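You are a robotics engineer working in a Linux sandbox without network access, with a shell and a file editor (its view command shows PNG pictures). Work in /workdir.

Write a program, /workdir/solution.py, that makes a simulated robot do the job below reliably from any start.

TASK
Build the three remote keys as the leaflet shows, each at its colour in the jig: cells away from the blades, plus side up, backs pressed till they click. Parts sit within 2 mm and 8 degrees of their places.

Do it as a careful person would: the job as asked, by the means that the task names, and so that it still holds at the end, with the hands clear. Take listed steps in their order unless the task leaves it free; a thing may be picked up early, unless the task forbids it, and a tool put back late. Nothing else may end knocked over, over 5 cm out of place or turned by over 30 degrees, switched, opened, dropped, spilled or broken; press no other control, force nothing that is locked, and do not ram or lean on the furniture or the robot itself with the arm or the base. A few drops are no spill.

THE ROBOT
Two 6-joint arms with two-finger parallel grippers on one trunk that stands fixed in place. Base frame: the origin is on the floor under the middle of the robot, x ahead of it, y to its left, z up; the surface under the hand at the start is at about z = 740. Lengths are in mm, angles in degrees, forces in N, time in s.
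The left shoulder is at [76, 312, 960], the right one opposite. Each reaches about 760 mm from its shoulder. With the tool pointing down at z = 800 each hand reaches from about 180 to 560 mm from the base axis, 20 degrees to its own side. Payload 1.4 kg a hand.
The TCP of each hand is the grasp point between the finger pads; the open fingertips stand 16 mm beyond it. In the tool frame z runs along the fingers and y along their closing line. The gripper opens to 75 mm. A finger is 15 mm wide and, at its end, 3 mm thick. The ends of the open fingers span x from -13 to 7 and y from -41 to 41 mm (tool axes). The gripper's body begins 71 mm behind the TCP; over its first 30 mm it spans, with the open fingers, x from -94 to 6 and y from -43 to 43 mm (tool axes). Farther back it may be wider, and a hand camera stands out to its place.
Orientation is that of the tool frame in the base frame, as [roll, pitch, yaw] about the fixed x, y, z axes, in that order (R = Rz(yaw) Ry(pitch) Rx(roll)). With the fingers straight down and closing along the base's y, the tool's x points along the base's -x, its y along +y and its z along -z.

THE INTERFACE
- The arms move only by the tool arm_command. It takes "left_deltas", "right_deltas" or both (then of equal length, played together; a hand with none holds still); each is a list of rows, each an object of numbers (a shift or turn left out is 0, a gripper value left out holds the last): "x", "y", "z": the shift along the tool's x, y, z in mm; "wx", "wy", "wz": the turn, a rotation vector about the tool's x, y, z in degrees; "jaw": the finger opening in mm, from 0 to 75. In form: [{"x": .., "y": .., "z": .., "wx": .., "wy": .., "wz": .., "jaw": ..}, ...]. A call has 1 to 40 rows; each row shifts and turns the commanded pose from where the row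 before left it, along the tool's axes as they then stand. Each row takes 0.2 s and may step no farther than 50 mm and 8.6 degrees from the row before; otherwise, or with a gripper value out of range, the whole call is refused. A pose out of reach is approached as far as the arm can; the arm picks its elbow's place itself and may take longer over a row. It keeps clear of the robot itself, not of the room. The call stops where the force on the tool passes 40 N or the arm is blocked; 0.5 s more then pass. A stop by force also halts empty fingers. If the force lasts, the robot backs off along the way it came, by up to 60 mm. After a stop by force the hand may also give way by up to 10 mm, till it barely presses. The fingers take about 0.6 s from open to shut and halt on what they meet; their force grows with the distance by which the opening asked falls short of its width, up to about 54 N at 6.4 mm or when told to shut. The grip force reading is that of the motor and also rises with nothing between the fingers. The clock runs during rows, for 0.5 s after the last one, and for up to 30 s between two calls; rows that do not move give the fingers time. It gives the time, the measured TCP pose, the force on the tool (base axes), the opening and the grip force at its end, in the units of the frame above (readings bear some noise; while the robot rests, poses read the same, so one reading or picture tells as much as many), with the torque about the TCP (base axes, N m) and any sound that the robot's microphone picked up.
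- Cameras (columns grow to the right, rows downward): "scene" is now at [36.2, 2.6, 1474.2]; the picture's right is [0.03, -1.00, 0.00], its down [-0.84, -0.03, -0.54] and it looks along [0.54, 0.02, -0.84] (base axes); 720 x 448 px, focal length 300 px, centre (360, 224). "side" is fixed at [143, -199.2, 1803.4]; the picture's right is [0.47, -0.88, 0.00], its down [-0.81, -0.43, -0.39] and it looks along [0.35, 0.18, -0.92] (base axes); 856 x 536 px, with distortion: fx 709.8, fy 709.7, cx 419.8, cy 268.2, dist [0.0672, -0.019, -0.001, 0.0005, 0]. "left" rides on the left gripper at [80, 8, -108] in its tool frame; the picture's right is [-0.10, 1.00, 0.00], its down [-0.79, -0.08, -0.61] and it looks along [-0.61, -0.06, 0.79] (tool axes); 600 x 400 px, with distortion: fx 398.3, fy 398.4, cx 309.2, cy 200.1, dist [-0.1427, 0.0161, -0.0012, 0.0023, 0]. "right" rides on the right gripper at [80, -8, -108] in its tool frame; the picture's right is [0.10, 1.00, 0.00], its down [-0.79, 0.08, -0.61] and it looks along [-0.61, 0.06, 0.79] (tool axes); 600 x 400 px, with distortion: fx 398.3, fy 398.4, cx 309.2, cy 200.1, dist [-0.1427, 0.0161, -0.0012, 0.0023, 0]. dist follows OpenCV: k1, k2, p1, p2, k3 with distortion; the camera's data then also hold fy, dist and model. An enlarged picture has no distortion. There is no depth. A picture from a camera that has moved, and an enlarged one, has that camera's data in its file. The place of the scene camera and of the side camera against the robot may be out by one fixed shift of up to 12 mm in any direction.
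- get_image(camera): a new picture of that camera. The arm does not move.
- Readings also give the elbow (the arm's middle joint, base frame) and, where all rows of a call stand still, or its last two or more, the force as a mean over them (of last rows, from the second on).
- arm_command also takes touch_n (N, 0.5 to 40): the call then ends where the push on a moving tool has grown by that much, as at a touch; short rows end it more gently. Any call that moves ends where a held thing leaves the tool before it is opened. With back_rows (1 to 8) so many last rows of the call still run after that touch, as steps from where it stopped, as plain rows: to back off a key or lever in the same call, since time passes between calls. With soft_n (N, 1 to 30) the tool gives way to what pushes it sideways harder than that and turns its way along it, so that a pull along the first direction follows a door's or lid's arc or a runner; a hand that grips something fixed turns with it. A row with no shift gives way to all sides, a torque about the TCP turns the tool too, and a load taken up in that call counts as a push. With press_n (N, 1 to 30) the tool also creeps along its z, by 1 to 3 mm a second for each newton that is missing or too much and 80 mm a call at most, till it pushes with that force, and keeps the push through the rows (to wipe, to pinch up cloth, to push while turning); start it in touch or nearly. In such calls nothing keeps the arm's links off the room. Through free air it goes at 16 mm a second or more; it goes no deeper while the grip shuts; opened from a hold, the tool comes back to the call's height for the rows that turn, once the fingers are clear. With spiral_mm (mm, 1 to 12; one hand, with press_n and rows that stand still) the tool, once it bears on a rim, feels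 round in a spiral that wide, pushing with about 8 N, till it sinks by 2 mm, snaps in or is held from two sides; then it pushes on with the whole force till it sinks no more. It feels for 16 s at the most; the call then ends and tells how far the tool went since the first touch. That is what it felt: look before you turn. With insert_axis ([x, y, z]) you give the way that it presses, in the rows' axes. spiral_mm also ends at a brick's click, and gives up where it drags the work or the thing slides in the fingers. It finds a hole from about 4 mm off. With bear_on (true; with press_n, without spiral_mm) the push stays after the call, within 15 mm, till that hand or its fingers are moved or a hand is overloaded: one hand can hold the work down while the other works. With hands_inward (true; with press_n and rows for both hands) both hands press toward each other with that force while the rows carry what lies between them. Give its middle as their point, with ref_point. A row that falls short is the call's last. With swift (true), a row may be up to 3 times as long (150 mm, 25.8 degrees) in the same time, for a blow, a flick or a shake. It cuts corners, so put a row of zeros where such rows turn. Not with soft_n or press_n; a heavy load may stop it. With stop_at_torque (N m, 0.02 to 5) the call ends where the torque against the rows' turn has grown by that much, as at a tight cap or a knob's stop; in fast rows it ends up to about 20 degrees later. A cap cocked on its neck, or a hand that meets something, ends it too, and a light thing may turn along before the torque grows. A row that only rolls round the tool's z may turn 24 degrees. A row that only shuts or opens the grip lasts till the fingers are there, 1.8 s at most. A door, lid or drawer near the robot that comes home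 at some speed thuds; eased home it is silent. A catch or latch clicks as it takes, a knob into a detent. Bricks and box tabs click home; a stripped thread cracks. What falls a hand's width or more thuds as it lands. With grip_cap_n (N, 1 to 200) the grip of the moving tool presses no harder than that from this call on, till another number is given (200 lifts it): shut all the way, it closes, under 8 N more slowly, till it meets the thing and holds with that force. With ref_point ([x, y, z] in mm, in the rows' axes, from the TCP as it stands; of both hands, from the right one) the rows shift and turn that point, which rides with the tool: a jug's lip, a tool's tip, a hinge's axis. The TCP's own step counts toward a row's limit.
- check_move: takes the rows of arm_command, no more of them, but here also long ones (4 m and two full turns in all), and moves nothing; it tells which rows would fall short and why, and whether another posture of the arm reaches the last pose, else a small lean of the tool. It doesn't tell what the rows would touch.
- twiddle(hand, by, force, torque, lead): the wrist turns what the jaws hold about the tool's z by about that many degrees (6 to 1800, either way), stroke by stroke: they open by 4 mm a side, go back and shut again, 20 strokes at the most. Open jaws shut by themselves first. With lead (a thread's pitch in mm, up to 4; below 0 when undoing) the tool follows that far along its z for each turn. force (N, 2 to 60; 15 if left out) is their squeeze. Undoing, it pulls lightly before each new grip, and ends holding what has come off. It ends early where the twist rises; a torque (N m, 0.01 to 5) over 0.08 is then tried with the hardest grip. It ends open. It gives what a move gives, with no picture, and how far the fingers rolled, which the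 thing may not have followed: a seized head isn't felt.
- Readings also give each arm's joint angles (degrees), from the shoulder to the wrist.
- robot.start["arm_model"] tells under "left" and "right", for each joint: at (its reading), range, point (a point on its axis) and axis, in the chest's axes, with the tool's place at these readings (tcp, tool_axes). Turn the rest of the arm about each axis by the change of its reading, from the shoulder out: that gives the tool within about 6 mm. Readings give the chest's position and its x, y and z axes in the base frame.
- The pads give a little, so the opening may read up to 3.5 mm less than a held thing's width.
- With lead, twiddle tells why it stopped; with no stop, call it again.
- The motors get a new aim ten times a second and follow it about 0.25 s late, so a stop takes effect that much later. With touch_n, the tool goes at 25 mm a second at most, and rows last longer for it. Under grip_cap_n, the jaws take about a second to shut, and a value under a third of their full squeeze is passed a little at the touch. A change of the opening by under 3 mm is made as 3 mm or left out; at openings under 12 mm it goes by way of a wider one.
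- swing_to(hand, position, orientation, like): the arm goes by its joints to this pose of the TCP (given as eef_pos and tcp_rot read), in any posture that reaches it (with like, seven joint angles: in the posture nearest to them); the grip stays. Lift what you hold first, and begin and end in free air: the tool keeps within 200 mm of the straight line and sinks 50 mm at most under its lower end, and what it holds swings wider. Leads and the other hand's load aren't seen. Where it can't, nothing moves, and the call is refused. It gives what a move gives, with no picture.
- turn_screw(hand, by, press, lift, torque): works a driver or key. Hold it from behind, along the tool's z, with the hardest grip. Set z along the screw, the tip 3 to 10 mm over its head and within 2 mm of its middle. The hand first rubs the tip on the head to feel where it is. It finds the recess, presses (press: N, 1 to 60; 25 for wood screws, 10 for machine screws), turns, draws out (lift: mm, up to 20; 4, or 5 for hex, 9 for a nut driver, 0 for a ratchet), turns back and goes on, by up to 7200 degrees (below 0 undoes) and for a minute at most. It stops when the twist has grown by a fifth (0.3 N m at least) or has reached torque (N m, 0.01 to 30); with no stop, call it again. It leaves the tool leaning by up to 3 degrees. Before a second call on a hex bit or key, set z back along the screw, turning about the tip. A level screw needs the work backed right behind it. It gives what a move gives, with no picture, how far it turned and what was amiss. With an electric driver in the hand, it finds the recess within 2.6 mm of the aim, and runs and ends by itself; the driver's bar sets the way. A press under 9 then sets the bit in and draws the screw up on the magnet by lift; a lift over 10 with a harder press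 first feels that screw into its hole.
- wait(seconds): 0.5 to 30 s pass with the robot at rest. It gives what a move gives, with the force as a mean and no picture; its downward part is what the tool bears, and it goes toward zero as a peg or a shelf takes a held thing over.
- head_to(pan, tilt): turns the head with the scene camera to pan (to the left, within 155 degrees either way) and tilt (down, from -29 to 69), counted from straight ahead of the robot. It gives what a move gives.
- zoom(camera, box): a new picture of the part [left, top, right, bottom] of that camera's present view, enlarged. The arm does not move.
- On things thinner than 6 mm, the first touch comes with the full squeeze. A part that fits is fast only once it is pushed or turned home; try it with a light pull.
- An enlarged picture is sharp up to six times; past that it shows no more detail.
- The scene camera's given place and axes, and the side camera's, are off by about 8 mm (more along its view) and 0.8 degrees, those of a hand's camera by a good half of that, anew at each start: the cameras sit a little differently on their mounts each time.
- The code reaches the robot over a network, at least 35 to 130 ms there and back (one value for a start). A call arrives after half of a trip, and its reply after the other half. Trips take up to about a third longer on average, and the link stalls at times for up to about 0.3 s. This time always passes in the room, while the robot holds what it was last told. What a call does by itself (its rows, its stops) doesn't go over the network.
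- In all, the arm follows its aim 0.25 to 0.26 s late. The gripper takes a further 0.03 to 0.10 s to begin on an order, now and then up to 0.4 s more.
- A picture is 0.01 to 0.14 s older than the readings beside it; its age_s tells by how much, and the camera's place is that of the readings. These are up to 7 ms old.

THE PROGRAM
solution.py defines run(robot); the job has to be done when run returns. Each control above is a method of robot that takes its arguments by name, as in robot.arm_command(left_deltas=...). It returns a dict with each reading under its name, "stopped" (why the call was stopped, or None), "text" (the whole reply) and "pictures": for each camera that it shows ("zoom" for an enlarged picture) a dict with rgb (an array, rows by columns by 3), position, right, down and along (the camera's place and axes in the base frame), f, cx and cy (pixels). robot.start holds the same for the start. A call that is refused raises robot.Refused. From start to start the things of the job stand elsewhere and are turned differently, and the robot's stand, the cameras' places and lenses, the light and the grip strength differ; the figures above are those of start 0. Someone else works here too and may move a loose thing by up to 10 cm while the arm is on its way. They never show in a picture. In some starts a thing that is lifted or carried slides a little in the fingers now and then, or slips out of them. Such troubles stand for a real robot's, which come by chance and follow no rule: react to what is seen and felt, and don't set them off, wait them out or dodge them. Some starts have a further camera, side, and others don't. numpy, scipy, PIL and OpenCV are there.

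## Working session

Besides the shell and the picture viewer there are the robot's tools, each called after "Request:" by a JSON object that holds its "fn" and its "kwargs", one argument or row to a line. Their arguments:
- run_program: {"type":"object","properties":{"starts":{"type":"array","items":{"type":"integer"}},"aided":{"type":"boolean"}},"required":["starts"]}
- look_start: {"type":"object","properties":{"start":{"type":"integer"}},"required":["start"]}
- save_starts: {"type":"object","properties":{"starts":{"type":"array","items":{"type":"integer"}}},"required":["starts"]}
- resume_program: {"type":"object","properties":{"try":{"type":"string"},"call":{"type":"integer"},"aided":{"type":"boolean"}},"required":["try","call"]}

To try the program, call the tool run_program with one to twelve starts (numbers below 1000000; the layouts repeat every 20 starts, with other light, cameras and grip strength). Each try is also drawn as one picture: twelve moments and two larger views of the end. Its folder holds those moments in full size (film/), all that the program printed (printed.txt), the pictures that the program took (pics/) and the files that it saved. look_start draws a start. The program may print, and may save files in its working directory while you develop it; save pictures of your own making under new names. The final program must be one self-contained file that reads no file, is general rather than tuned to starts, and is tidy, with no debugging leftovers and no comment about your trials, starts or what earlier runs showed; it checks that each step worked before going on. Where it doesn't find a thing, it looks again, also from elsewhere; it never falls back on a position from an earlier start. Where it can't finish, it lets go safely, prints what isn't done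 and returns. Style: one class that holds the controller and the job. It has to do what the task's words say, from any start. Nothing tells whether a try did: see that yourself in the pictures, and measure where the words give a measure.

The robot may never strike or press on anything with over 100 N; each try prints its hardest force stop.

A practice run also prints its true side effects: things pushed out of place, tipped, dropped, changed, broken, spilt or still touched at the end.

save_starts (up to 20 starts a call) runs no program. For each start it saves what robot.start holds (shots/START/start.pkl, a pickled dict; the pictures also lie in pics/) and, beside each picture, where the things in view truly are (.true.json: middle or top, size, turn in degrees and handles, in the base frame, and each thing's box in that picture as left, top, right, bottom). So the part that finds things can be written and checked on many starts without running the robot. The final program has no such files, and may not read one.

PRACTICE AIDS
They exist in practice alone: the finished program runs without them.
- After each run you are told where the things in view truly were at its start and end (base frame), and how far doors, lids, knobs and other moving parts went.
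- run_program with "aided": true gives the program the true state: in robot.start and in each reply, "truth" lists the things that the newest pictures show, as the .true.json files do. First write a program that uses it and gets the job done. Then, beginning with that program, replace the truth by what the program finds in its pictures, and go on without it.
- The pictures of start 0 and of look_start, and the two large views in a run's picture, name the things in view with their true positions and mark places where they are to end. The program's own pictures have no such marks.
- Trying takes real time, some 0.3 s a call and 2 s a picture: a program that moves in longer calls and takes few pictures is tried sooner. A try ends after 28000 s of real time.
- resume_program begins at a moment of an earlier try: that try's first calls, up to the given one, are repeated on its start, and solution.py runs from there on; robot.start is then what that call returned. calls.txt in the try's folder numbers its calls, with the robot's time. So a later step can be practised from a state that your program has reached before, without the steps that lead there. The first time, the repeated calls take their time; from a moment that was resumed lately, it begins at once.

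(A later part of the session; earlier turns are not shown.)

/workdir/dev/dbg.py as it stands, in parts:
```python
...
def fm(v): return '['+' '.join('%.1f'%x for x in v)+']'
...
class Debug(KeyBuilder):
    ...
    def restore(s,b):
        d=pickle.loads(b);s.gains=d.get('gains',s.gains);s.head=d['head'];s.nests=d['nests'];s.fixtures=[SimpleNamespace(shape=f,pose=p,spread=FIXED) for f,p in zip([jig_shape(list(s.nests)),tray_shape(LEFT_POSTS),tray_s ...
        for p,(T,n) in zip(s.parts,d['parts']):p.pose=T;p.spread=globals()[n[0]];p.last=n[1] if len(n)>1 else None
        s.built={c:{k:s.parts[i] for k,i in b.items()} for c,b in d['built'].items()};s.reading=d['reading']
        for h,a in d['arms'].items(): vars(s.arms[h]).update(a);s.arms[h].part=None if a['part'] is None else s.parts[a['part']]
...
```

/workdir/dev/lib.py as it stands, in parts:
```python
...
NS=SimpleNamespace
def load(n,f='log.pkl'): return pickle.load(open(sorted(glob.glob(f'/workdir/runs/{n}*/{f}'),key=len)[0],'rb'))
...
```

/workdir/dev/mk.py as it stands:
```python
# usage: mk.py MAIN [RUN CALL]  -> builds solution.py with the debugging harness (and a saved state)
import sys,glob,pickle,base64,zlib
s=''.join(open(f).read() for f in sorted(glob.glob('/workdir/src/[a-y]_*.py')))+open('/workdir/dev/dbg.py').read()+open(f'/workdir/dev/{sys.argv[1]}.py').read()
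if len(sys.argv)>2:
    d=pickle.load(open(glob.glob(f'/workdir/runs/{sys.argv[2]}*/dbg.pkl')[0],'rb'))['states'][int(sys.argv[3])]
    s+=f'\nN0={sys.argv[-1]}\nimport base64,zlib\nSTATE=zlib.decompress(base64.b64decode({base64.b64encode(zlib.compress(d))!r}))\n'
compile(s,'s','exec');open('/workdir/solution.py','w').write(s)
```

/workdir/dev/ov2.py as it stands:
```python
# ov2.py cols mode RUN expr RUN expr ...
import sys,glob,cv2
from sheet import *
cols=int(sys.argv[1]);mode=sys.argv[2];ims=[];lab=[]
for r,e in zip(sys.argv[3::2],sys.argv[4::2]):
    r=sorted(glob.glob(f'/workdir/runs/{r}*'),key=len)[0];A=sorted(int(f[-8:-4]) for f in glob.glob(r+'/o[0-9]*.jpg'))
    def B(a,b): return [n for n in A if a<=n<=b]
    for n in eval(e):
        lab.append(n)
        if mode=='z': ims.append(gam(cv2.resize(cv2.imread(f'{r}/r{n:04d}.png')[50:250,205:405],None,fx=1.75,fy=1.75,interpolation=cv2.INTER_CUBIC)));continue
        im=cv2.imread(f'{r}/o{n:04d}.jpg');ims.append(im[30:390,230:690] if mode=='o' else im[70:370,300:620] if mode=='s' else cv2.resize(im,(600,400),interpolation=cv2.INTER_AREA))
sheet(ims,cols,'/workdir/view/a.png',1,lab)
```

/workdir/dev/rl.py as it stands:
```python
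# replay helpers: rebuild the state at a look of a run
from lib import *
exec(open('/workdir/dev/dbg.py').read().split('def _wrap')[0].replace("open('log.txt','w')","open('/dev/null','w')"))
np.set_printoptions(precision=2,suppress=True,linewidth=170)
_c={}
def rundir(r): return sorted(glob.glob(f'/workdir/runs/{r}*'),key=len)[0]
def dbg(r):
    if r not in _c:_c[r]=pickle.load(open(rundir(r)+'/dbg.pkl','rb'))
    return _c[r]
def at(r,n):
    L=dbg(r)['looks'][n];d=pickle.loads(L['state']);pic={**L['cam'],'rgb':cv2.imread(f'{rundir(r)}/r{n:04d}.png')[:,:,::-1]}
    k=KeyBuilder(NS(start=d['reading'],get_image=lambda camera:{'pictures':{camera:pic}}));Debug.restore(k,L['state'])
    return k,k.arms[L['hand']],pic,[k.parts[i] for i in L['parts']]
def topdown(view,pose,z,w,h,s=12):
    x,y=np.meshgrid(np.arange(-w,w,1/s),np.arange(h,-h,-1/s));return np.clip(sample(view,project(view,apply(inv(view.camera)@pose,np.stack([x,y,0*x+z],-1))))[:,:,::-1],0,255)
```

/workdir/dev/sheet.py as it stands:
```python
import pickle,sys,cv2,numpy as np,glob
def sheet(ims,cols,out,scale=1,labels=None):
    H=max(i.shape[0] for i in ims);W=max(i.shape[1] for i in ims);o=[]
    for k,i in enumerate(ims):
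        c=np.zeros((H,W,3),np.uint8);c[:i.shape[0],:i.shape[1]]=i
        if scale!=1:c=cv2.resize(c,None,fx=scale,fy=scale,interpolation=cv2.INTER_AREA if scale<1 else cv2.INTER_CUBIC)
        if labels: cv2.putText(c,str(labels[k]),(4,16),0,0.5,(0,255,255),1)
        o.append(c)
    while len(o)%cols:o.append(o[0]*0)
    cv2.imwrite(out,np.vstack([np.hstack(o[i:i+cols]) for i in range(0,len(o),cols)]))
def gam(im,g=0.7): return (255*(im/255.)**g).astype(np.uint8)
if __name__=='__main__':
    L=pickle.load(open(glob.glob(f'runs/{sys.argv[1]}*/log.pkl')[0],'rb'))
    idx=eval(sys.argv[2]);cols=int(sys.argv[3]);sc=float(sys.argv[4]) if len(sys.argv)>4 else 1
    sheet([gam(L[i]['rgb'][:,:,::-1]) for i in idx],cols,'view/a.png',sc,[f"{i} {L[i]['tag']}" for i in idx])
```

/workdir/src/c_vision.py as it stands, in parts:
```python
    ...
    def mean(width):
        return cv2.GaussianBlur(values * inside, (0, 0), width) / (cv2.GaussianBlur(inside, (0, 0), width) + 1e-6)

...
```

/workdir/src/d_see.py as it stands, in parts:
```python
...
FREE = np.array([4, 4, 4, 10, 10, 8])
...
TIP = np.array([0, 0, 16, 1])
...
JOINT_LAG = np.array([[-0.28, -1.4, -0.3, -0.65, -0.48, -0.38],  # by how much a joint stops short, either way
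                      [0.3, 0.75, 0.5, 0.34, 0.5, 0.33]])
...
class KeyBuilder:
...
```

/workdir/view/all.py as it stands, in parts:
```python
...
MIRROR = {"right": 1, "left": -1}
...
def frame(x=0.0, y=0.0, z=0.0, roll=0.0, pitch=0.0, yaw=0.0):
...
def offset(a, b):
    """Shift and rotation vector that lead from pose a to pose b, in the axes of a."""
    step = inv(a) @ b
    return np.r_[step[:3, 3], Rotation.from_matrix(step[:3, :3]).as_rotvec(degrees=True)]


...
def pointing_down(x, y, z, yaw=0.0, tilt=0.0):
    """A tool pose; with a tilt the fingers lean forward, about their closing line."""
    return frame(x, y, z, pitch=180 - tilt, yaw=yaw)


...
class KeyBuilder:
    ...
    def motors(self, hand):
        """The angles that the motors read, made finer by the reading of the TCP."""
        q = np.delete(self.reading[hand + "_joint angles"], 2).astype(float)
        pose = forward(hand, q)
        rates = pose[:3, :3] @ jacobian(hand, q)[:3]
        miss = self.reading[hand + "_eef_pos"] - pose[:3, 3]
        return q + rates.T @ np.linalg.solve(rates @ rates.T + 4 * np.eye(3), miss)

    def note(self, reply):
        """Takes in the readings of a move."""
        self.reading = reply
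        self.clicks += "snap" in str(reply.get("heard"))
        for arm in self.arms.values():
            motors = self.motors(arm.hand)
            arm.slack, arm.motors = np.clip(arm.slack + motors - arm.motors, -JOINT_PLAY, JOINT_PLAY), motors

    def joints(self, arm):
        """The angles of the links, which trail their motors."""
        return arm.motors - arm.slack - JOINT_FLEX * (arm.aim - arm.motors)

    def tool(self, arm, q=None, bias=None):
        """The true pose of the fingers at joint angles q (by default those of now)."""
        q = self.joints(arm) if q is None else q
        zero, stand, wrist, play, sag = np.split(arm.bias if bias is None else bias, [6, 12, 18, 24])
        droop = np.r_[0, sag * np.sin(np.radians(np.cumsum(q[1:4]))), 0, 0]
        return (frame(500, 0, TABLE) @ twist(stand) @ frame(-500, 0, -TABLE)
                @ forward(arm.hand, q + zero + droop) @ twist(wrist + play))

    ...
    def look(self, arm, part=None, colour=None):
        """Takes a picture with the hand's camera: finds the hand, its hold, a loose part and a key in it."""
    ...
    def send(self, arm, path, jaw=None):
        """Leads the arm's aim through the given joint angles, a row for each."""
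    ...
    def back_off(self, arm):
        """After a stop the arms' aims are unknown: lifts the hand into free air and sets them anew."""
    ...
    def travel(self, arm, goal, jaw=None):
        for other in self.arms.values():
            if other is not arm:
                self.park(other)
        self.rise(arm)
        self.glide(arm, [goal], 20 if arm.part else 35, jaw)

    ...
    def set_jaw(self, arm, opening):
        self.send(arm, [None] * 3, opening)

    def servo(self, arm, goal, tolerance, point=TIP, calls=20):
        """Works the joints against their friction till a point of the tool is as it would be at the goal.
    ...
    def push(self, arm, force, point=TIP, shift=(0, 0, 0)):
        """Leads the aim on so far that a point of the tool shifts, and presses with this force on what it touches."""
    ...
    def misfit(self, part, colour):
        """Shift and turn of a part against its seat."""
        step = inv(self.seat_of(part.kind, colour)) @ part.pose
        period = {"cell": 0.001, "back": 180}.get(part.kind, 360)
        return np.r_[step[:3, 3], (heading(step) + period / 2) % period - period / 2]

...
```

```bash
cd /workdir && grep -l spiral dev/*.py; dev/lg 017_start17 125 175; echo; dev/lg 017_start17 508 566
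```

```text
125 look r cam 0.89/672/1 jump 1.2 0.1 shell 0.94 [499.9 -101.8 752.0 0 0 2.7]F
125 SEATED? shell [-0.3 -0.2 0 0 0.0] flat [-0.3 -0.2 -0.0] 0.94 0.94
125 FIT_PART board red
125 plan 72 right turn 0 tool [471.7 -274.3 775.6 0 -25.0 34.3] w 24.8 0.4s
125 plan 72 right turn 0 tool [473.2 -338.9 775.6 0 -25.0 32.6] w 24.8 0.4s
125 plan 71 right turn 0 tool [467.0 -211.0 775.6 0 -25.0 32.6] w 24.8 0.4s
125 PICK board5 
125 plan 71 right turn 0 tool [467.0 -211.0 775.6 0 -25.0 32.6] w 24.8 0.4s
127 look r cam 0.88/1215/1 jump 1.0 0.9 board 0.88 [484.8 -208.5 755.0 0 0.0 2.9]F
129 look r cam 0.85/1111/1 jump 0.7 0.2 board 0.79 [484.7 -208.6 755.0 0 0.0 3.0]F
131 servo 2 left [0.3 -0.1 -0.1 0 -0.2 -0.0] F [-1.2 -0.9 0.9]
132 look r cam 0.85/1107/1 jump 0.2 0.1 board 0.76 [484.7 -208.6 755.0 0 0.0 3.0]F
133 servo 1 left [-0.8 0.5 0.6 0 -0.1 0.1] F [3.4 -0.5 1.3]
134 look r cam 0.82/1070/1 jump 0.3 0.1 board 0.67 [484.7 -208.6 755.0 0 0.0 3.0]F
134 servo 0 left [-0.6 0.4 0.4 -0.1 0 0.1] F [3.4 -0.5 1.3]
135 jaw 21.8 24.1 14.7
137 look r cam 0.89/1102/1 jump 1.0 0.2 held 0.67 [7.2 -7.8 -26.2 -13.2 21.1 -34.0] at [479.8 -209.0 794.1 0.6 -1.0 1.8]
138 INSERT right red 0
139 look r cam 0.92/440/1 jump 1.2 0.3 held 0.66 [7.2 -7.8 -26.2 -13.2 21.0 -34.0] at [482.5 40.3 789.2 0 0.1 2.7]
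141 look r cam 0.87/413/1 jump 0.4 0 held 0.65 [7.2 -7.9 -26.2 -13.2 21.0 -34.1] at [489.1 45.6 766.3 -0.4 0.5 2.9]
143 servo 2 left [-0.1 0.3 -0.5 0.1 0 0.0] F [9.1 8.1 -1.8]
144 look r cam 0.90/402/1 jump 0.4 0.1 held 0.65 [7.2 -7.8 -26.1 -13.4 21.0 -34.1] at [492.1 48.3 761.2 -0.2 0 2.9]
144 servo 0 left [-0.2 0 -0.8 -0.2 0 -0.1] F [9.1 8.1 -1.8]
146 servo 2 left [1.3 1.2 2.7 0.2 -0.4 -0.1] F [-6.0 -3.7 1.6]
147 look r cam 0.88/411/1 jump 0.4 0.1 held 0.65 [7.2 -7.8 -26.2 -13.6 21.4 -34.3] at [493.7 49.7 758.6 0.1 -0.1 2.7]
149 LET_GO right 
150 jaw 26.3 27.2 0.0
152 look r cam 0.87/410/1 jump 0.4 0.1 board 0.92 [494.2 51.9 757.8 10.2 -4.7 2.1]
152 SEATED? board [2.0 3.2 2.8 -0.2 11.2] flat [1.7 0.9 0.0] 0.24 0.92
152 NUDGE board5 red
155 look r cam 0.85/504/1 jump 1.3 0.3
158 servo 3 left [1.0 0.6 0.8 0.2 -0.2 -0.1] F [0.5 1.1 2.9]
165 jaw 60.0 60.1 0.2
166 look r cam 0.90/379/1 jump 1.6 0.1 board LOST
166 TROUBLE fit_part a board is not where it was
166 RECOVER
166 SURVEY
175 FIT_PART board red
175 plan 71 right turn 0 tool [471.7 -274.3 775.6 0 -25.0 34.3] w 24.8 0.4s
175 plan 72 right turn 0 tool [473.2 -338.9 775.6 0 -25.0 32.6] w 24.8 0.4s

508 look l cam 0.81/725/1 jump 1.3 0.2 cell 1.00 [484.3 -102.1 757.8 -3.2 -0.3 30.8]
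508 SEATED? cell [0.3 -0.9 -0.6 0 3.2] flat [-0.2 -0.2 0.0] 0.83 1.00
508 FIT_PART back red
508 plan 98 right turn 180 tool [580.4 -434.7 760.0 0 -30.0 -53.3] w 38 0.0s
508 PICK back6 
508 plan 98 right turn 180 tool [580.4 -434.7 760.0 0 -30.0 -53.3] w 38 0.0s
511 look r cam 0.92/89/1 jump 1.3 0.6 back 0.92 [582.8 -438.1 740.0 0 0.0 126.6]F
513 look r cam 0.88/87/1 jump 1.1 0.2 back 0.90 [582.8 -438.1 740.0 0 0.0 126.7]F
515 servo 2 left [0.2 0.1 -0.1 0.1 -0.2 0.0] F [5.5 -0.9 -0.4]
516 look r cam 0.88/84/1 jump 0.7 0.1 back 0.88 [582.8 -438.2 740.0 0 0.0 126.7]F
521 servo 5 left [0.2 0.2 -0.3 0.1 -0.3 0.1] F [-7.1 0.9 0.9]
522 look r cam 0.86/86/1 jump 0.8 0.1 back 0.86 [582.9 -438.2 740.0 0 0.0 126.6]F
522 servo 0 left [-0.1 1.0 -0.4 0.1 -0.2 0.2] F [-7.1 0.9 0.9]
523 jaw 35.0 37.4 13.9
525 look r cam 0.00/0/0 jump 0.3 0.2 held 0.88 [-5.5 0 -19.3 0.6 -29.9 179.6] at [577.0 -426.3 794.4 -0.6 0.8 126.6]
526 INSERT right red 180
527 look r cam 0.87/608/1 jump 0.6 0.6 held 0.82 [-5.5 0 -19.3 0.7 -29.8 179.6] at [483.4 45.8 792.2 0.3 0.8 -177.2]
529 look r cam 0.83/469/1 jump 0.5 0.1 held 0.81 [-5.4 -0.1 -19.3 0.8 -29.8 179.6] at [491.7 46.6 766.3 0.5 -0.2 -177.4]
544 servo 15 left [2.6 2.2 4.1 0.5 -0.5 -0.0] F [8.0 6.5 -1.4]
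545 look r cam 0.83/463/1 jump 0.9 0.1 held 0.85 [-5.4 -0.1 -19.4 0.8 -29.8 179.5] at [495.7 49.0 766.4 -0.4 0.5 -177.3]
548 servo 3 left [0.3 0.2 1.3 0 -0.2 0.0] F [7.4 7.2 -0.9]
549 look r cam 0.83/450/1 jump 1.2 0.2 held 0.80 [-5.4 -0.1 -19.4 0.9 -29.7 179.4] at [493.2 49.2 763.6 -0.1 0.3 -177.2]
550 servo 1 left [0.1 -0.3 -1.3 0 -0.2 -0.1] F [3.0 2.4 -0.2]
551 look r cam 0.81/457/1 jump 0.3 0.1 held 0.80 [-5.3 -0.1 -19.4 1.0 -29.8 179.4] at [492.6 47.2 760.8 0.2 0.1 -177.3]
555 servo 4 left [0.4 -0.2 0.7 0.1 0.2 -0.1] F [-2.3 -2.1 -1.2]
556 look r cam 0.81/463/1 jump 0.5 0.1 held 0.82 [-5.4 -0.1 -19.4 1.0 -29.7 179.4] at [492.5 47.5 762.5 -0.2 -0.2 -177.3]
556 servo 0 left [-0.1 -0.2 0.5 0.1 0.2 -0.0] F [-2.3 -2.1 -1.2]
558 servo 2 left [0.9 0.5 1.2 0 -0.3 -0.1] F [0.3 0.9 1.2]
559 look r cam 0.82/447/1 jump 1.0 0.1 held 0.79 [-5.3 -0.1 -19.4 1.1 -29.7 179.3] at [494.1 47.6 759.6 0 0.2 -177.5]
561 LET_GO right 6
562 jaw 44.0 44.5 0.0
564 look r cam 0.86/448/1 jump 0.6 0.1 back 0.78 [495.4 47.5 759.2 0.1 -0.8 -177.4]
564 SEATED? back [2.8 -0.3 1.0 -0.2 0.8] flat [1.8 -0.3 -0.2] 0.65 0.78
564 NUDGE back6 red
```

```bash
cd /workdir/dev && cat lib.py && cat > x.py <<'E'
from rl import *
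rows=[]
for r in sorted(glob.glob('/workdir/runs/01[5-7]*')):
    C=pickle.load(open(r+'/dbg.pkl','rb'))['calls']
    for (n0,a,A),(n1,b,B) in zip(C,C[1:]):
        for h in MIRROR:
            if abs(B[h]-A[h]).max()>1e-6:
                k=NS(reading=a);q0=KeyBuilder.motors(k,h);k.reading=b;q1=KeyBuilder.motors(k,h)
                rows.append(np.r_[q1-q0,A[h]-q0,B[h]-q0,B[h]-q1])
R=np.array(rows);dq,l0,l1,l2=R[:,:6],R[:,6:12],R[:,12:18],R[:,18:]
small=abs(dq).max(1)<3
mid=JOINT_LAG.mean(0);half=(JOINT_LAG[1]-JOINT_LAG[0])/2
print(len(R),small.sum())
for name,sel in (('J2 down',dq[:,1]>.2),('J2 still',abs(dq[:,1])<.08)):
  for j in (0,2,3,4,5):
    o=''
    for lo,hi in ((0,.35),(.35,.75)):
        u=abs(l1[:,j]-mid[j])/half[j];s=small&sel&(u>=lo)&(u<hi)
        o+=' n=%3d p50 %.3f p90 %.3f mean %.3f |'%(s.sum(),*np.percentile(abs(dq[s,j]),[50,90]),dq[s,j].mean())
    print(name,j+1,o)
E
python3 x.py
```

```text
import sys,glob,pickle,time,json
sys.path.insert(0,'/workdir/dev')
from sheet import sheet,gam
_s=''.join(open(_f).read() for _f in sorted(glob.glob('/workdir/src/[a-y]_*.py')));open('/workdir/view/all.py','w').write(_s);exec(compile(_s,'/workdir/view/all.py','exec'))
np.set_printoptions(precision=2,suppress=True,linewidth=170)
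NS=SimpleNamespace
def load(n,f='log.pkl'): return pickle.load(open(sorted(glob.glob(f'/workdir/runs/{n}*/{f}'),key=len)[0],'rb'))
def overlay(view,things,others=None,sc=1,box=None,g=.7):
    im=gam(np.clip(view.image[:,:,::-1],0,255),g);o=np.zeros(2)
    if box is not None:
        box=[int(max(b,0)) for b in box];im=im[box[1]:box[3],box[0]:box[2]];o=np.array(box[:2])
    im=cv2.resize(im,None,fx=sc,fy=sc,interpolation=cv2.INTER_CUBIC)
    for t in things:
        e=seen_edges(view,t,things if others is None else others)
        if not len(e):continue
        u,n=project_edges(view,inv(view.camera)@t.pose,e);gp,s=edge_gaps(view,u,n,e,2)
        for a,b,k in zip((u-o+.5)*sc-.5,n,(abs(gp)<.8)&(s>3)):
            d=b[::-1]*[1,-1]*(1+sc*.7);cv2.line(im,tuple(((a-d)*16).astype(int)),tuple(((a+d)*16).astype(int)),(0,255,255) if k else (255,0,255),1,cv2.LINE_AA,4)
    return im
def around(view,t,r,sc,things=None,others=None):
    u=project(view,apply(inv(view.camera)@t.pose,np.array([[0,0,4.]])))[0];return overlay(view,[t] if things is None else things,others,sc,[u[0]-r,u[1]-r,u[0]+r,u[1]+r])
def p6(T): return np.r_[T[:3,3],Rotation.from_matrix(T[:3,:3]).as_euler('xyz',degrees=True)]
3766 2959
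J2 down 1  n= 79 p50 0.049 p90 0.195 mean 0.012 | n= 88 p50 0.060 p90 0.162 mean -0.013 |
J2 down 3  n= 28 p50 0.390 p90 0.788 mean -0.056 | n= 48 p50 0.219 p90 0.568 mean -0.029 |
J2 down 4  n= 11 p50 0.199 p90 0.528 mean 0.142 | n= 21 p50 0.273 p90 0.667 mean 0.044 |
J2 down 5  n= 83 p50 0.022 p90 0.114 mean 0.008 | n=206 p50 0.023 p90 0.111 mean 0.003 |
J2 down 6  n=130 p50 0.004 p90 0.101 mean 0.006 | n=190 p50 0.006 p90 0.102 mean 0.004 |
J2 still 1  n=409 p50 0.031 p90 0.161 mean -0.011 | n=401 p50 0.041 p90 0.205 mean -0.002 |
J2 still 3  n=195 p50 0.035 p90 0.260 mean -0.013 | n=203 p50 0.035 p90 0.251 mean -0.007 |
J2 still 4  n=165 p50 0.064 p90 0.335 mean 0.000 | n=202 p50 0.070 p90 0.302 mean -0.025 |
J2 still 5  n=303 p50 0.017 p90 0.114 mean 0.007 | n=737 p50 0.013 p90 0.108 mean 0.001 |
J2 still 6  n=501 p50 0.003 p90 0.102 mean 0.001 | n=707 p50 0.004 p90 0.102 mean -0.003 |
```

```bash
cd /workdir && cat > dev/e9.py <<'E'
def main(k):
    out=[]
    for hand,pose in (('right',pointing_down(478,47,800,34,25)),('right',pointing_down(485,-100,800,20,10)),('left',pointing_down(560,-20,800,-35,35))):
        arm=k.arms[hand];k.travel(arm,frame(z=20)@pose,30)
        for i in range(24):
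            k.servo(arm,frame(*k.rng.normal(size=3)*.5)@pose,[.8,.8,2,2,2,2],calls=6)
            q=k.joints(arm);T=k.tool(arm);p=(T@TIP)[:3]
            d=((k.tool(arm,q+.01*np.eye(6)[1])-T)@TIP)[:3]/.01
            mode=i%3;lead0=arm.aim-q
            if mode==2: k.servo(arm,frame(z=-4)@T,[1.5,1.5,.7,2,2,2],calls=1)
            else:
                goal=arm.aim.copy() if mode==0 else q+arm.lag.mean(0)
                goal[1]=q[1]+arm.lag[1,1]-4/d[2]
                k.send(arm,np.linspace(arm.aim,goal,6)[1:])
            e=(k.tool(arm)@TIP)[:3]-p
            out.append(np.r_[mode,e,e[:2]-(mode<2)*e[2]*d[:2]/d[2],k.joints(arm)-q,lead0])
    pickle.dump(np.array(out),open('log.pkl','wb'))
E
python3 dev/mk.py e9
```

```text
(no output)
```

Request:
{"fn": "run_program", "kwargs": {
  "starts": [17],
  "aided": true
}}

```text
start 17: the program ran to its end; ended at 267 s after 268 calls; force stops 0; side effects: none; picture: runs/018_start17/film.png
truly, at the start (base frame, mm): key shell middle [500.0, 231.0, 759.0], turned -93.0 degrees; circuit board middle [493.0, -196.0, 759.0], turned -87.0 degrees; coin cell middle [580.0, 299.0, 757.0], turned -87.0 degrees; key shell middle [495.0, 168.0, 759.0], turned -89.0 degrees; circuit board middle [498.0, -258.0, 759.0], turned -86.0 degrees; coin cell middle [583.0, 235.0, 757.0], turned -87.0 degrees; key shell middle [488.0, 294.0, 759.0], turned -88.0 degrees; circuit board middle [500.0, -323.0, 759.0], turned -87.0 degrees; coin cell middle [586.0, 196.0, 748.0], turned -93.0 degrees; key back middle [591.0, -425.0, 744.0], turned -143.0 degrees; key back middle [583.0, -191.0, 754.0], turned -87.0 degrees; key back middle [586.0, -258.0, 754.0], turned -87.0 degrees
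truly, at the end (base frame, mm): key shell middle [500.0, 231.0, 759.0], turned -93.0 degrees; circuit board middle [493.0, -196.0, 759.0], turned -87.0 degrees; coin cell middle [580.0, 299.0, 757.0], turned -87.0 degrees; key shell middle [495.0, 168.0, 759.0], turned -89.0 degrees; circuit board middle [498.0, -258.0, 759.0], turned -86.0 degrees; coin cell middle [583.0, 235.0, 757.0], turned -87.0 degrees; key shell middle [488.0, 294.0, 759.0], turned -88.0 degrees; circuit board middle [500.0, -323.0, 759.0], turned -87.0 degrees; coin cell middle [586.0, 196.0, 748.0], turned -93.0 degrees; key back middle [591.0, -425.0, 744.0], turned -143.0 degrees; key back middle [583.0, -191.0, 754.0], turned -87.0 degrees; key back middle [586.0, -258.0, 754.0], turned -87.0 degrees; leaflet middle [809.0, -83.0, 873.0], turned -82.0 degrees
```

```bash
cd /workdir/dev && cat > x.py <<'E'
from lib import *
R=load('018')
for p in range(3):
  for m in range(3):
    r=R[p*24:p*24+24];r=r[r[:,0]==m]
    print(p,m,'dz',r[:,3].round(1),'dev mean',r[:,4:6].mean(0),'sd',r[:,4:6].std(0),'dq3',r[:,8].mean().round(2),r[:,8].std().round(2),'dq4',r[:,9].mean().round(2),r[:,9].std().round(2))
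E
python3 x.py
```

```text
0 0 dz [-0.9 -4.2  0.   0.2 -3.2 -0.5 -0.1 -2.8] dev mean [-0.22 -0.31] sd [0.91 0.77] dq3 0.05 0.22 dq4 0.04 0.34
0 1 dz [-4.2 -6.3 -2.8 -4.4 -2.1 -3.2 -0.  -3.8] dev mean [ 0.02 -0.21] sd [0.32 0.31] dq3 -0.07 0.13 dq4 0.09 0.17
0 2 dz [ 0.2 -2.  -3.3 -2.4 -3.6 -1.4  0.2  0.4] dev mean [0.7  0.52] sd [1.18 0.98] dq3 0.55 0.26 dq4 -0.87 0.23
1 0 dz [-3.6 -3.8 -1.9 -3.  -2.5  0.5  0.9 -1.8] dev mean [0.2  0.06] sd [0.61 0.32] dq3 -0.1 0.36 dq4 0.05 0.42
1 1 dz [-3.8 -3.  -3.  -3.2 -1.9 -2.9 -2.7 -5.3] dev mean [0.14 0.05] sd [0.87 0.44] dq3 0.17 0.14 dq4 -0.2 0.32
1 2 dz [-2.1 -4.  -3.5 -3.8 -4.5 -1.7 -4.2 -0.8] dev mean [-0.26 -0.2 ] sd [0.69 0.34] dq3 0.48 0.27 dq4 -0.64 0.31
2 0 dz [-5.7 -0.1  0.7 -0.6 -0.3 -2.   0.5 -3.2] dev mean [-0.5  -0.11] sd [0.44 0.84] dq3 -0.06 0.47 dq4 0.15 0.55
2 1 dz [ 2.  -2.1  0.1 -2.   1.2 -0.6 -0.7 -1.5] dev mean [ 0.14 -0.24] sd [0.56 0.49] dq3 -0.0 0.28 dq4 -0.07 0.24
2 2 dz [-2.8 -2.5  1.3 -5.3 -1.4  1.1 -4.3  1.1] dev mean [ 0.72 -0.47] sd [1.37 1.08] dq3 0.22 0.62 dq4 -0.61 0.48
```

```bash
cd /workdir && python3 - <<'E'
import re
s=open('dev/mk.py').read()
s=s.replace("['states'][int(sys.argv[3])]","\n    n=int(sys.argv[3]);d=d['states'][n] if n in d['states'] else d['looks'][n]['state']")
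open('dev/mk.py','w').write(s)
E
cat > dev/m2.py <<'E'
def main(k):
    k.restore(STATE);arm=k.arms['right'];part=arm.part
    k.look(arm,colour='red')
    k.set_jaw(arm,arm.jaw-5);arm.jaw+=5
    k.look(arm,colour='red')
    ax=(k.tool(arm)[:3,:3].T@[0,0,-1]).tolist()
    r=k.robot.arm_command(right_deltas=[{}]*5,press_n=18 if part.kind=='back' else 8,spiral_mm=4,insert_axis=ax);k.note(r)
    print([l for l in r['text'].split('\n') if not l.startswith(('left','chest','head'))])
    arm.aim=arm.motors
    k.look(arm,colour='red')
    k.note(k.robot.arm_command(right_deltas=[{'jaw':arm.jaw+8},{},{}]));arm.jaw+=8;arm.part=None;part.spread=FREE
    k.back_off(arm);k.look(arm,part,'red')
E
python3 dev/mk.py m2 017_start17 559 559
```

```text
(no output)
```

Request:
{"fn": "resume_program", "kwargs": {
  "try": "017_start17",
  "call": 559,
  "aided": true
}}

```text
start 17: the program ran to its end; ended at 576 s after 10 calls; force stops 0; side effects: none; picture: runs/019_start17/film.png
truly, at the start (base frame, mm): key shell middle [500.0, 231.0, 759.0], turned -93.0 degrees; circuit board middle [493.0, -196.0, 759.0], turned -87.0 degrees; coin cell middle [580.0, 299.0, 757.0], turned -87.0 degrees; key shell middle [495.0, 168.0, 759.0], turned -89.0 degrees; circuit board middle [498.0, -258.0, 759.0], turned -86.0 degrees; coin cell middle [583.0, 235.0, 757.0], turned -87.0 degrees; key shell middle [488.0, 294.0, 759.0], turned -88.0 degrees; circuit board middle [500.0, -323.0, 759.0], turned -87.0 degrees; coin cell middle [586.0, 196.0, 748.0], turned -93.0 degrees; key back middle [591.0, -425.0, 744.0], turned -143.0 degrees; key back middle [583.0, -191.0, 754.0], turned -87.0 degrees; key back middle [586.0, -258.0, 754.0], turned -87.0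 degrees
truly, at the end (base frame, mm): key shell middle [520.0, 61.0, 756.0], turned -87.0 degrees; circuit board middle [501.0, 61.0, 759.0], turned -87.0 degrees; coin cell middle [486.0, 59.0, 760.0], turned -113.0 degrees; key shell middle [524.0, -13.0, 756.0], turned -88.0 degrees; circuit board middle [504.0, -13.0, 759.0], turned -88.0 degrees; coin cell middle [489.0, -14.0, 760.0], turned -118.0 degrees; key shell middle [527.0, -87.0, 756.0], turned -87.0 degrees; circuit board middle [507.0, -87.0, 759.0], turned -87.0 degrees; coin cell middle [492.0, -89.0, 760.0], turned -122.0 degrees; key back middle [500.0, 60.0, 763.0], turned -87.0 degrees; key back middle [583.0, -191.0, 754.0], turned -87.0 degrees; key back middle [586.0, -258.0, 754.0], turned -87.0 degrees; leaflet middle [809.0, -83.0, 873.0], turned -82.0 degrees
['time: 571.1', 'right_eef_pos: [498.0, 52.7, 773.2]', 'right_tcp_rot: [178.5, 26.9, -178.8]', 'right_ft_force: [1.1, 3.3, 0.1]', 'right_mean force: [-0.62, 0.89, 8.3]', 'right_wrist_torque: [-0.03, -0.05, -0.05]', 'right_opening: 36.9', 'right_gripper_force: 49.8', 'right_joint angles: [40.8, 64.8, 0.0, 53.2, 39.7, 105.6, 36.2]', 'right_elbow: [256.1, -130.9, 1071.9]', "right joints allow a turn about the tool's z of: [80.0, -160.0]", 'the right tool went since the first touch: [-1.6, -0.5, -1.0]', 'heard: snap', 'stopped in row 5 (right hand): it sank and bears again, or is held from two sides; the commanded pose is now the measured one']
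```

```bash
cd /workdir && dev/lg 019 0 9999; python3 dev/mk.py m2 017_start17 147 147
```

```text
560 look r cam 0.82/447/1 jump 1.0 0.1 held 0.79 [-5.3 -0.1 -19.4 1.1 -29.7 179.3] at [494.1 47.6 759.7 0 0.2 -177.5]
561 jaw 30.0 36.9 49.5
562 look r cam 0.82/448/1 jump 0.5 0.1 held 0.75 [-5.3 -0.2 -19.5 1.2 -29.7 179.2] at [494.6 47.9 759.5 0 0.4 -177.5]
563 STOPPED stopped in row 5 (right hand): it sank and bears again, or is held from two sides; the commanded pose is now the measured one
563 SOUND heard: snap ['stopped', 'text', 'time', 'chest position', 'chest axes', 'head pan, tilt', 'heard', 'truth', 'pictures']
564 look r cam 0.81/452/1 jump 1.3 0.1 held 0.69 [-5.2 -0.2 -19.5 1.2 -30.0 179.2] at [493.6 47.6 758.4 0.3 0.8 -177.4]
569 look r cam 0.84/550/1 jump 1.2 0.2 back 0.77 [494.6 47.8 758.1 -0.1 -0.8 -177.0]
```

Request:
{"fn": "resume_program", "kwargs": {
  "try": "017_start17",
  "call": 147,
  "aided": true
}}

```text
start 17: the program ran to its end; ended at 177 s after 10 calls; force stops 0; side effects: none; picture: runs/020_start17/film.png
truly, at the start (base frame, mm): key shell middle [500.0, 231.0, 759.0], turned -93.0 degrees; circuit board middle [493.0, -196.0, 759.0], turned -87.0 degrees; coin cell middle [580.0, 299.0, 757.0], turned -87.0 degrees; key shell middle [495.0, 168.0, 759.0], turned -89.0 degrees; circuit board middle [498.0, -258.0, 759.0], turned -86.0 degrees; coin cell middle [583.0, 235.0, 757.0], turned -87.0 degrees; key shell middle [488.0, 294.0, 759.0], turned -88.0 degrees; circuit board middle [500.0, -323.0, 759.0], turned -87.0 degrees; coin cell middle [586.0, 196.0, 748.0], turned -93.0 degrees; key back middle [591.0, -425.0, 744.0], turned -143.0 degrees; key back middle [583.0, -191.0, 754.0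], turned -87.0 degrees; key back middle [586.0, -258.0, 754.0], turned -87.0 degrees
truly, at the end (base frame, mm): key shell middle [520.0, 62.0, 756.0], turned -87.0 degrees; circuit board middle [500.0, 62.0, 760.0], turned -88.0 degrees; coin cell middle [580.0, 299.0, 757.0], turned -87.0 degrees; key shell middle [524.0, -13.0, 756.0], turned -87.0 degrees; circuit board middle [498.0, -258.0, 759.0], turned -86.0 degrees; coin cell middle [583.0, 235.0, 757.0], turned -87.0 degrees; key shell middle [528.0, -88.0, 756.0], turned -87.0 degrees; circuit board middle [500.0, -323.0, 759.0], turned -87.0 degrees; coin cell middle [586.0, 196.0, 748.0], turned -93.0 degrees; key back middle [591.0, -425.0, 744.0], turned -143.0 degrees; key back middle [583.0, -191.0, 754.0], turned -87.0 degrees; key back middle [586.0, -258.0, 754.0], turned -87.0 degrees; leaflet middle [809.0, -83.0, 873.0], turned -82.0 degrees
['time: 171.5', 'right_eef_pos: [484.5, 54.6, 770.7]', 'right_tcp_rot: [174.6, 31.0, -150.2]', 'right_ft_force: [-2.5, -2.8, 10.2]', 'right_mean force: [0.67, 0.16, 9.39]', 'right_wrist_torque: [0.15, 0.07, 0.01]', 'right_opening: 23.8', 'right_gripper_force: 50.4', 'right_joint angles: [39.1, 55.8, 0.0, 73.9, 18.9, 89.5, 7.9]', 'right_elbow: [245.2, -150.0, 1107.7]', "right joints allow a turn about the tool's z of: [110.0, -130.0]", 'the right tool went since the first touch: [0.1, -0.3, -1.1]']
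Traceback (most recent call last):
  File "solution.py", line 1505, in run
    try: main(k)
         ~~~~^^^
  File "solution.py", line 1519, in main
    k.back_off(arm);k.look(arm,part,'red')
                    ~~~~~~^^^^^^^^^^^^^^^^
  File "solution.py", line 1468, in look
    try: return super().look(arm,part,colour)
                ~~~~~~~~~~~~^^^^^^^^^^^^^^^^^
  File "solution.py", line 894, in look
    raise Trouble(f"a {part.kind} is not where it was")
<run_path>.Trouble: a board is not where it was
```

```bash
cd /workdir && dev/lg 020 0 9999 | head -8; cd dev; python3 ov2.py 3 z 020 "A[1:]" 017_start17 "[166]" 017_start12 "[233]" 017_start0 "[179]"
```

```text
148 look r cam 0.88/411/1 jump 0.4 0.1 held 0.64 [7.2 -7.8 -26.2 -13.6 21.4 -34.3] at [493.7 49.7 758.6 0.1 -0.1 2.7]
149 jaw 16.8 23.8 51.2
150 look r cam 0.89/402/1 jump 0.3 0.1 held 0.69 [7.2 -7.8 -26.2 -13.7 21.5 -34.2] at [493.8 49.7 758.5 0 0.1 2.8]
152 look r cam 0.87/456/2 jump 4.4 0.8 held 0.57 [6.2 -7.7 -27.0 -16.8 25.8 -35.5] at [498.5 54.0 759.1 4.4 -2.4 1.7]
157 look r cam 0.84/357/1 jump 2.8 0.6 board LOST
157 Traceback (most recent call last):
 File "solution.py", line 1505, in run
 try: main(k)
```

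View /workdir/view/a.png

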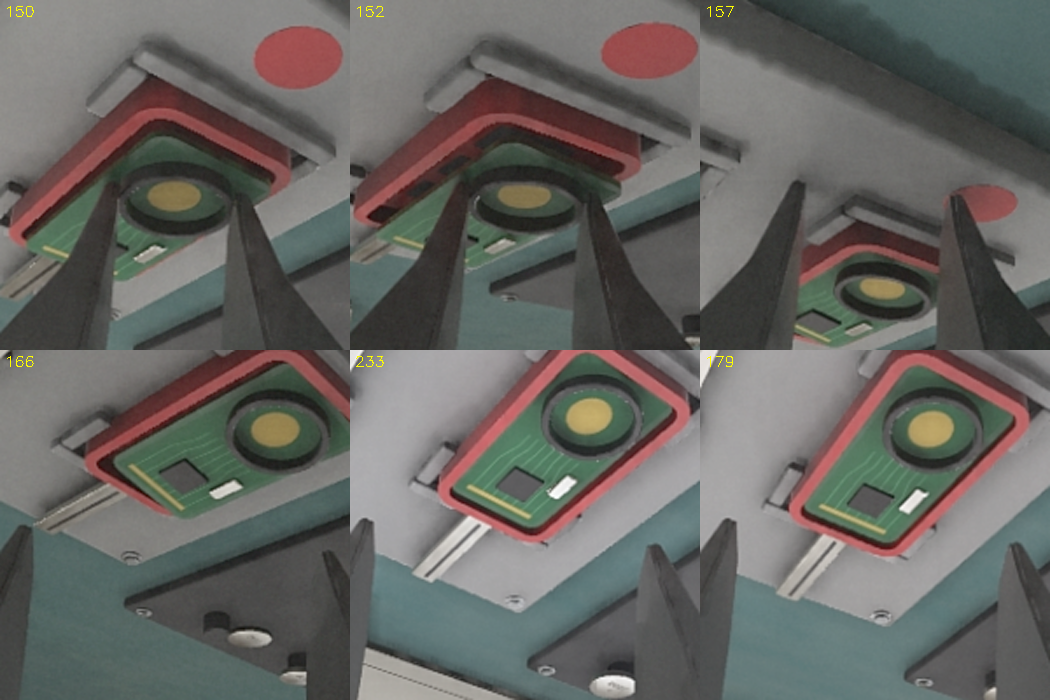

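```bash
cd /workdir && cat > dev/m2.py <<'E'
def main(k):
    k.restore(STATE);arm=k.arms['right'];part=arm.part
    def show(t):
        k.look(arm,colour='red');sh=k.built['red']['shell']
        print(t,fm(k.misfit(part,'red')),'nest',fm(offset(k.nests['red'],part.pose)[:3]),'shell',fm(offset(k.nests['red'],sh.pose)[[0,1,5]]),'F',fm(k.reading['right_ft_force']),k.clicks)
    R=k.nests['red'][:3,:3]
    for f in [(0,0,-2)]+[(-i,0,-2) for i in (1,2,3,4)]+[(i,0,-2) for i in (0,1,2,3,4)]+[(0,i,-2) for i in (0,1,2,3,0,-1,-2,-3)]:
        k.push(arm,R@f,arm.hold[:,3]);show(f)
E
python3 dev/mk.py m2 017_start17 559 559
```

```text
(no output)
```

Request:
{"fn": "resume_program", "kwargs": {
  "try": "017_start17",
  "call": 559,
  "aided": true
}}

```text
start 17: the program ran to its end; ended at 592 s after 36 calls; force stops 0; side effects: fob back red is still touched; picture: runs/021_start17/film.png
truly, at the start (base frame, mm): key shell middle [500.0, 231.0, 759.0], turned -93.0 degrees; circuit board middle [493.0, -196.0, 759.0], turned -87.0 degrees; coin cell middle [580.0, 299.0, 757.0], turned -87.0 degrees; key shell middle [495.0, 168.0, 759.0], turned -89.0 degrees; circuit board middle [498.0, -258.0, 759.0], turned -86.0 degrees; coin cell middle [583.0, 235.0, 757.0], turned -87.0 degrees; key shell middle [488.0, 294.0, 759.0], turned -88.0 degrees; circuit board middle [500.0, -323.0, 759.0], turned -87.0 degrees; coin cell middle [586.0, 196.0, 748.0], turned -93.0 degrees; key back middle [591.0, -425.0, 744.0], turned -143.0 degrees; key back middle [583.0, -191.0, 754.0], turned -87.0 degrees; key back middle [586.0, -258.0, 754.0], turned -87.0 degrees
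truly, at the end (base frame, mm): key shell middle [521.0, 62.0, 756.0], turned -87.0 degrees; key shell middle [524.0, -13.0, 756.0], turned -88.0 degrees; circuit board middle [504.0, -13.0, 759.0], turned -88.0 degrees; coin cell middle [489.0, -14.0, 760.0], turned -118.0 degrees; key shell middle [527.0, -87.0, 756.0], turned -87.0 degrees; circuit board middle [507.0, -87.0, 759.0], turned -87.0 degrees; coin cell middle [492.0, -89.0, 760.0], turned -122.0 degrees; key back middle [501.0, 60.0, 764.0], turned -87.0 degrees; key back middle [583.0, -191.0, 754.0], turned -87.0 degrees; key back middle [586.0, -258.0, 754.0], turned -87.0 degrees; leaflet middle [809.0, -83.0, 873.0], turned -82.0 degrees
(0, 0, -2) [1.2 -0.3 1.4 -0.2] nest [0.8 -0.8 7.6] shell [-0.4 -0.5 0.0] F [6.9 4.7 1.3] 0
(-1, 0, -2) [0.4 -0.5 1.4 -0.2] nest [-0.1 -0.9 7.6] shell [-0.4 -0.5 0.0] F [4.0 4.1 1.7] 0
(-2, 0, -2) [-0.3 -0.5 1.4 -0.1] nest [-0.7 -0.9 7.6] shell [-0.4 -0.5 0.0] F [-0.1 -1.2 1.8] 0
(-3, 0, -2) [-0.5 -0.4 1.6 -0.1] nest [-0.9 -0.8 7.8] shell [-0.4 -0.5 0.0] F [0.7 -1.7 0.2] 0
(-4, 0, -2) [-0.6 -0.3 1.5 -0.1] nest [-1.0 -0.7 7.7] shell [-0.4 -0.5 0.0] F [-3.4 -6.7 1.0] 0
(0, 0, -2) [-0.2 -0.1 1.6 -0.1] nest [-0.6 -0.6 7.8] shell [-0.4 -0.5 0.0] F [-3.5 -4.1 0.4] 0
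(1, 0, -2) [0.5 0.2 1.4 -0.2] nest [0.1 -0.2 7.6] shell [-0.4 -0.5 0.0] F [-2.1 -0.9 1.0] 0
(2, 0, -2) [2.2 1.3 1.3 -0.3] nest [1.8 0.8 7.5] shell [-0.4 -0.5 0.0] F [5.4 5.8 2.1] 0
(3, 0, -2) [2.4 1.2 1.3 -0.2] nest [2.0 0.7 7.5] shell [-0.4 -0.5 0.0] F [0.1 1.1 2.6] 0
(4, 0, -2) [2.6 1.2 1.2 -0.1] nest [2.2 0.7 7.4] shell [-0.4 -0.5 0.0] F [-2.3 0.4 3.0] 0
(0, 0, -2) [2.2 1.1 1.2 -0.1] nest [1.8 0.6 7.4] shell [-0.4 -0.5 0.0] F [4.1 3.8 2.7] 0
(0, 1, -2) [2.2 1.3 1.3 0.0] nest [1.8 0.8 7.5] shell [-0.4 -0.5 0.0] F [2.3 2.9 1.4] 0
(0, 2, -2) [2.0 1.6 1.3 0.1] nest [1.6 1.1 7.5] shell [-0.4 -0.5 0.0] F [5.0 4.4 0.6] 0
(0, 3, -2) [1.9 1.8 1.3 0.2] nest [1.5 1.3 7.5] shell [-0.4 -0.5 0.0] F [-3.1 -6.3 2.5] 0
(0, 0, -2) [1.9 1.6 1.2 0.3] nest [1.5 1.1 7.4] shell [-0.4 -0.5 0.0] F [6.6 5.7 2.6] 0
(0, -1, -2) [2.0 1.2 1.2 0.2] nest [1.6 0.8 7.4] shell [-0.4 -0.5 0.0] F [-0.9 -0.6 1.4] 0
(0, -2, -2) [2.0 -0.3 1.2 0.2] nest [1.6 -0.7 7.4] shell [-0.4 -0.5 0.0] F [1.9 2.9 2.9] 0
(0, -3, -2) [1.7 -0.9 1.2 0.1] nest [1.3 -1.4 7.4] shell [-0.4 -0.5 0.0] F [-5.2 -3.0 1.2] 0
```

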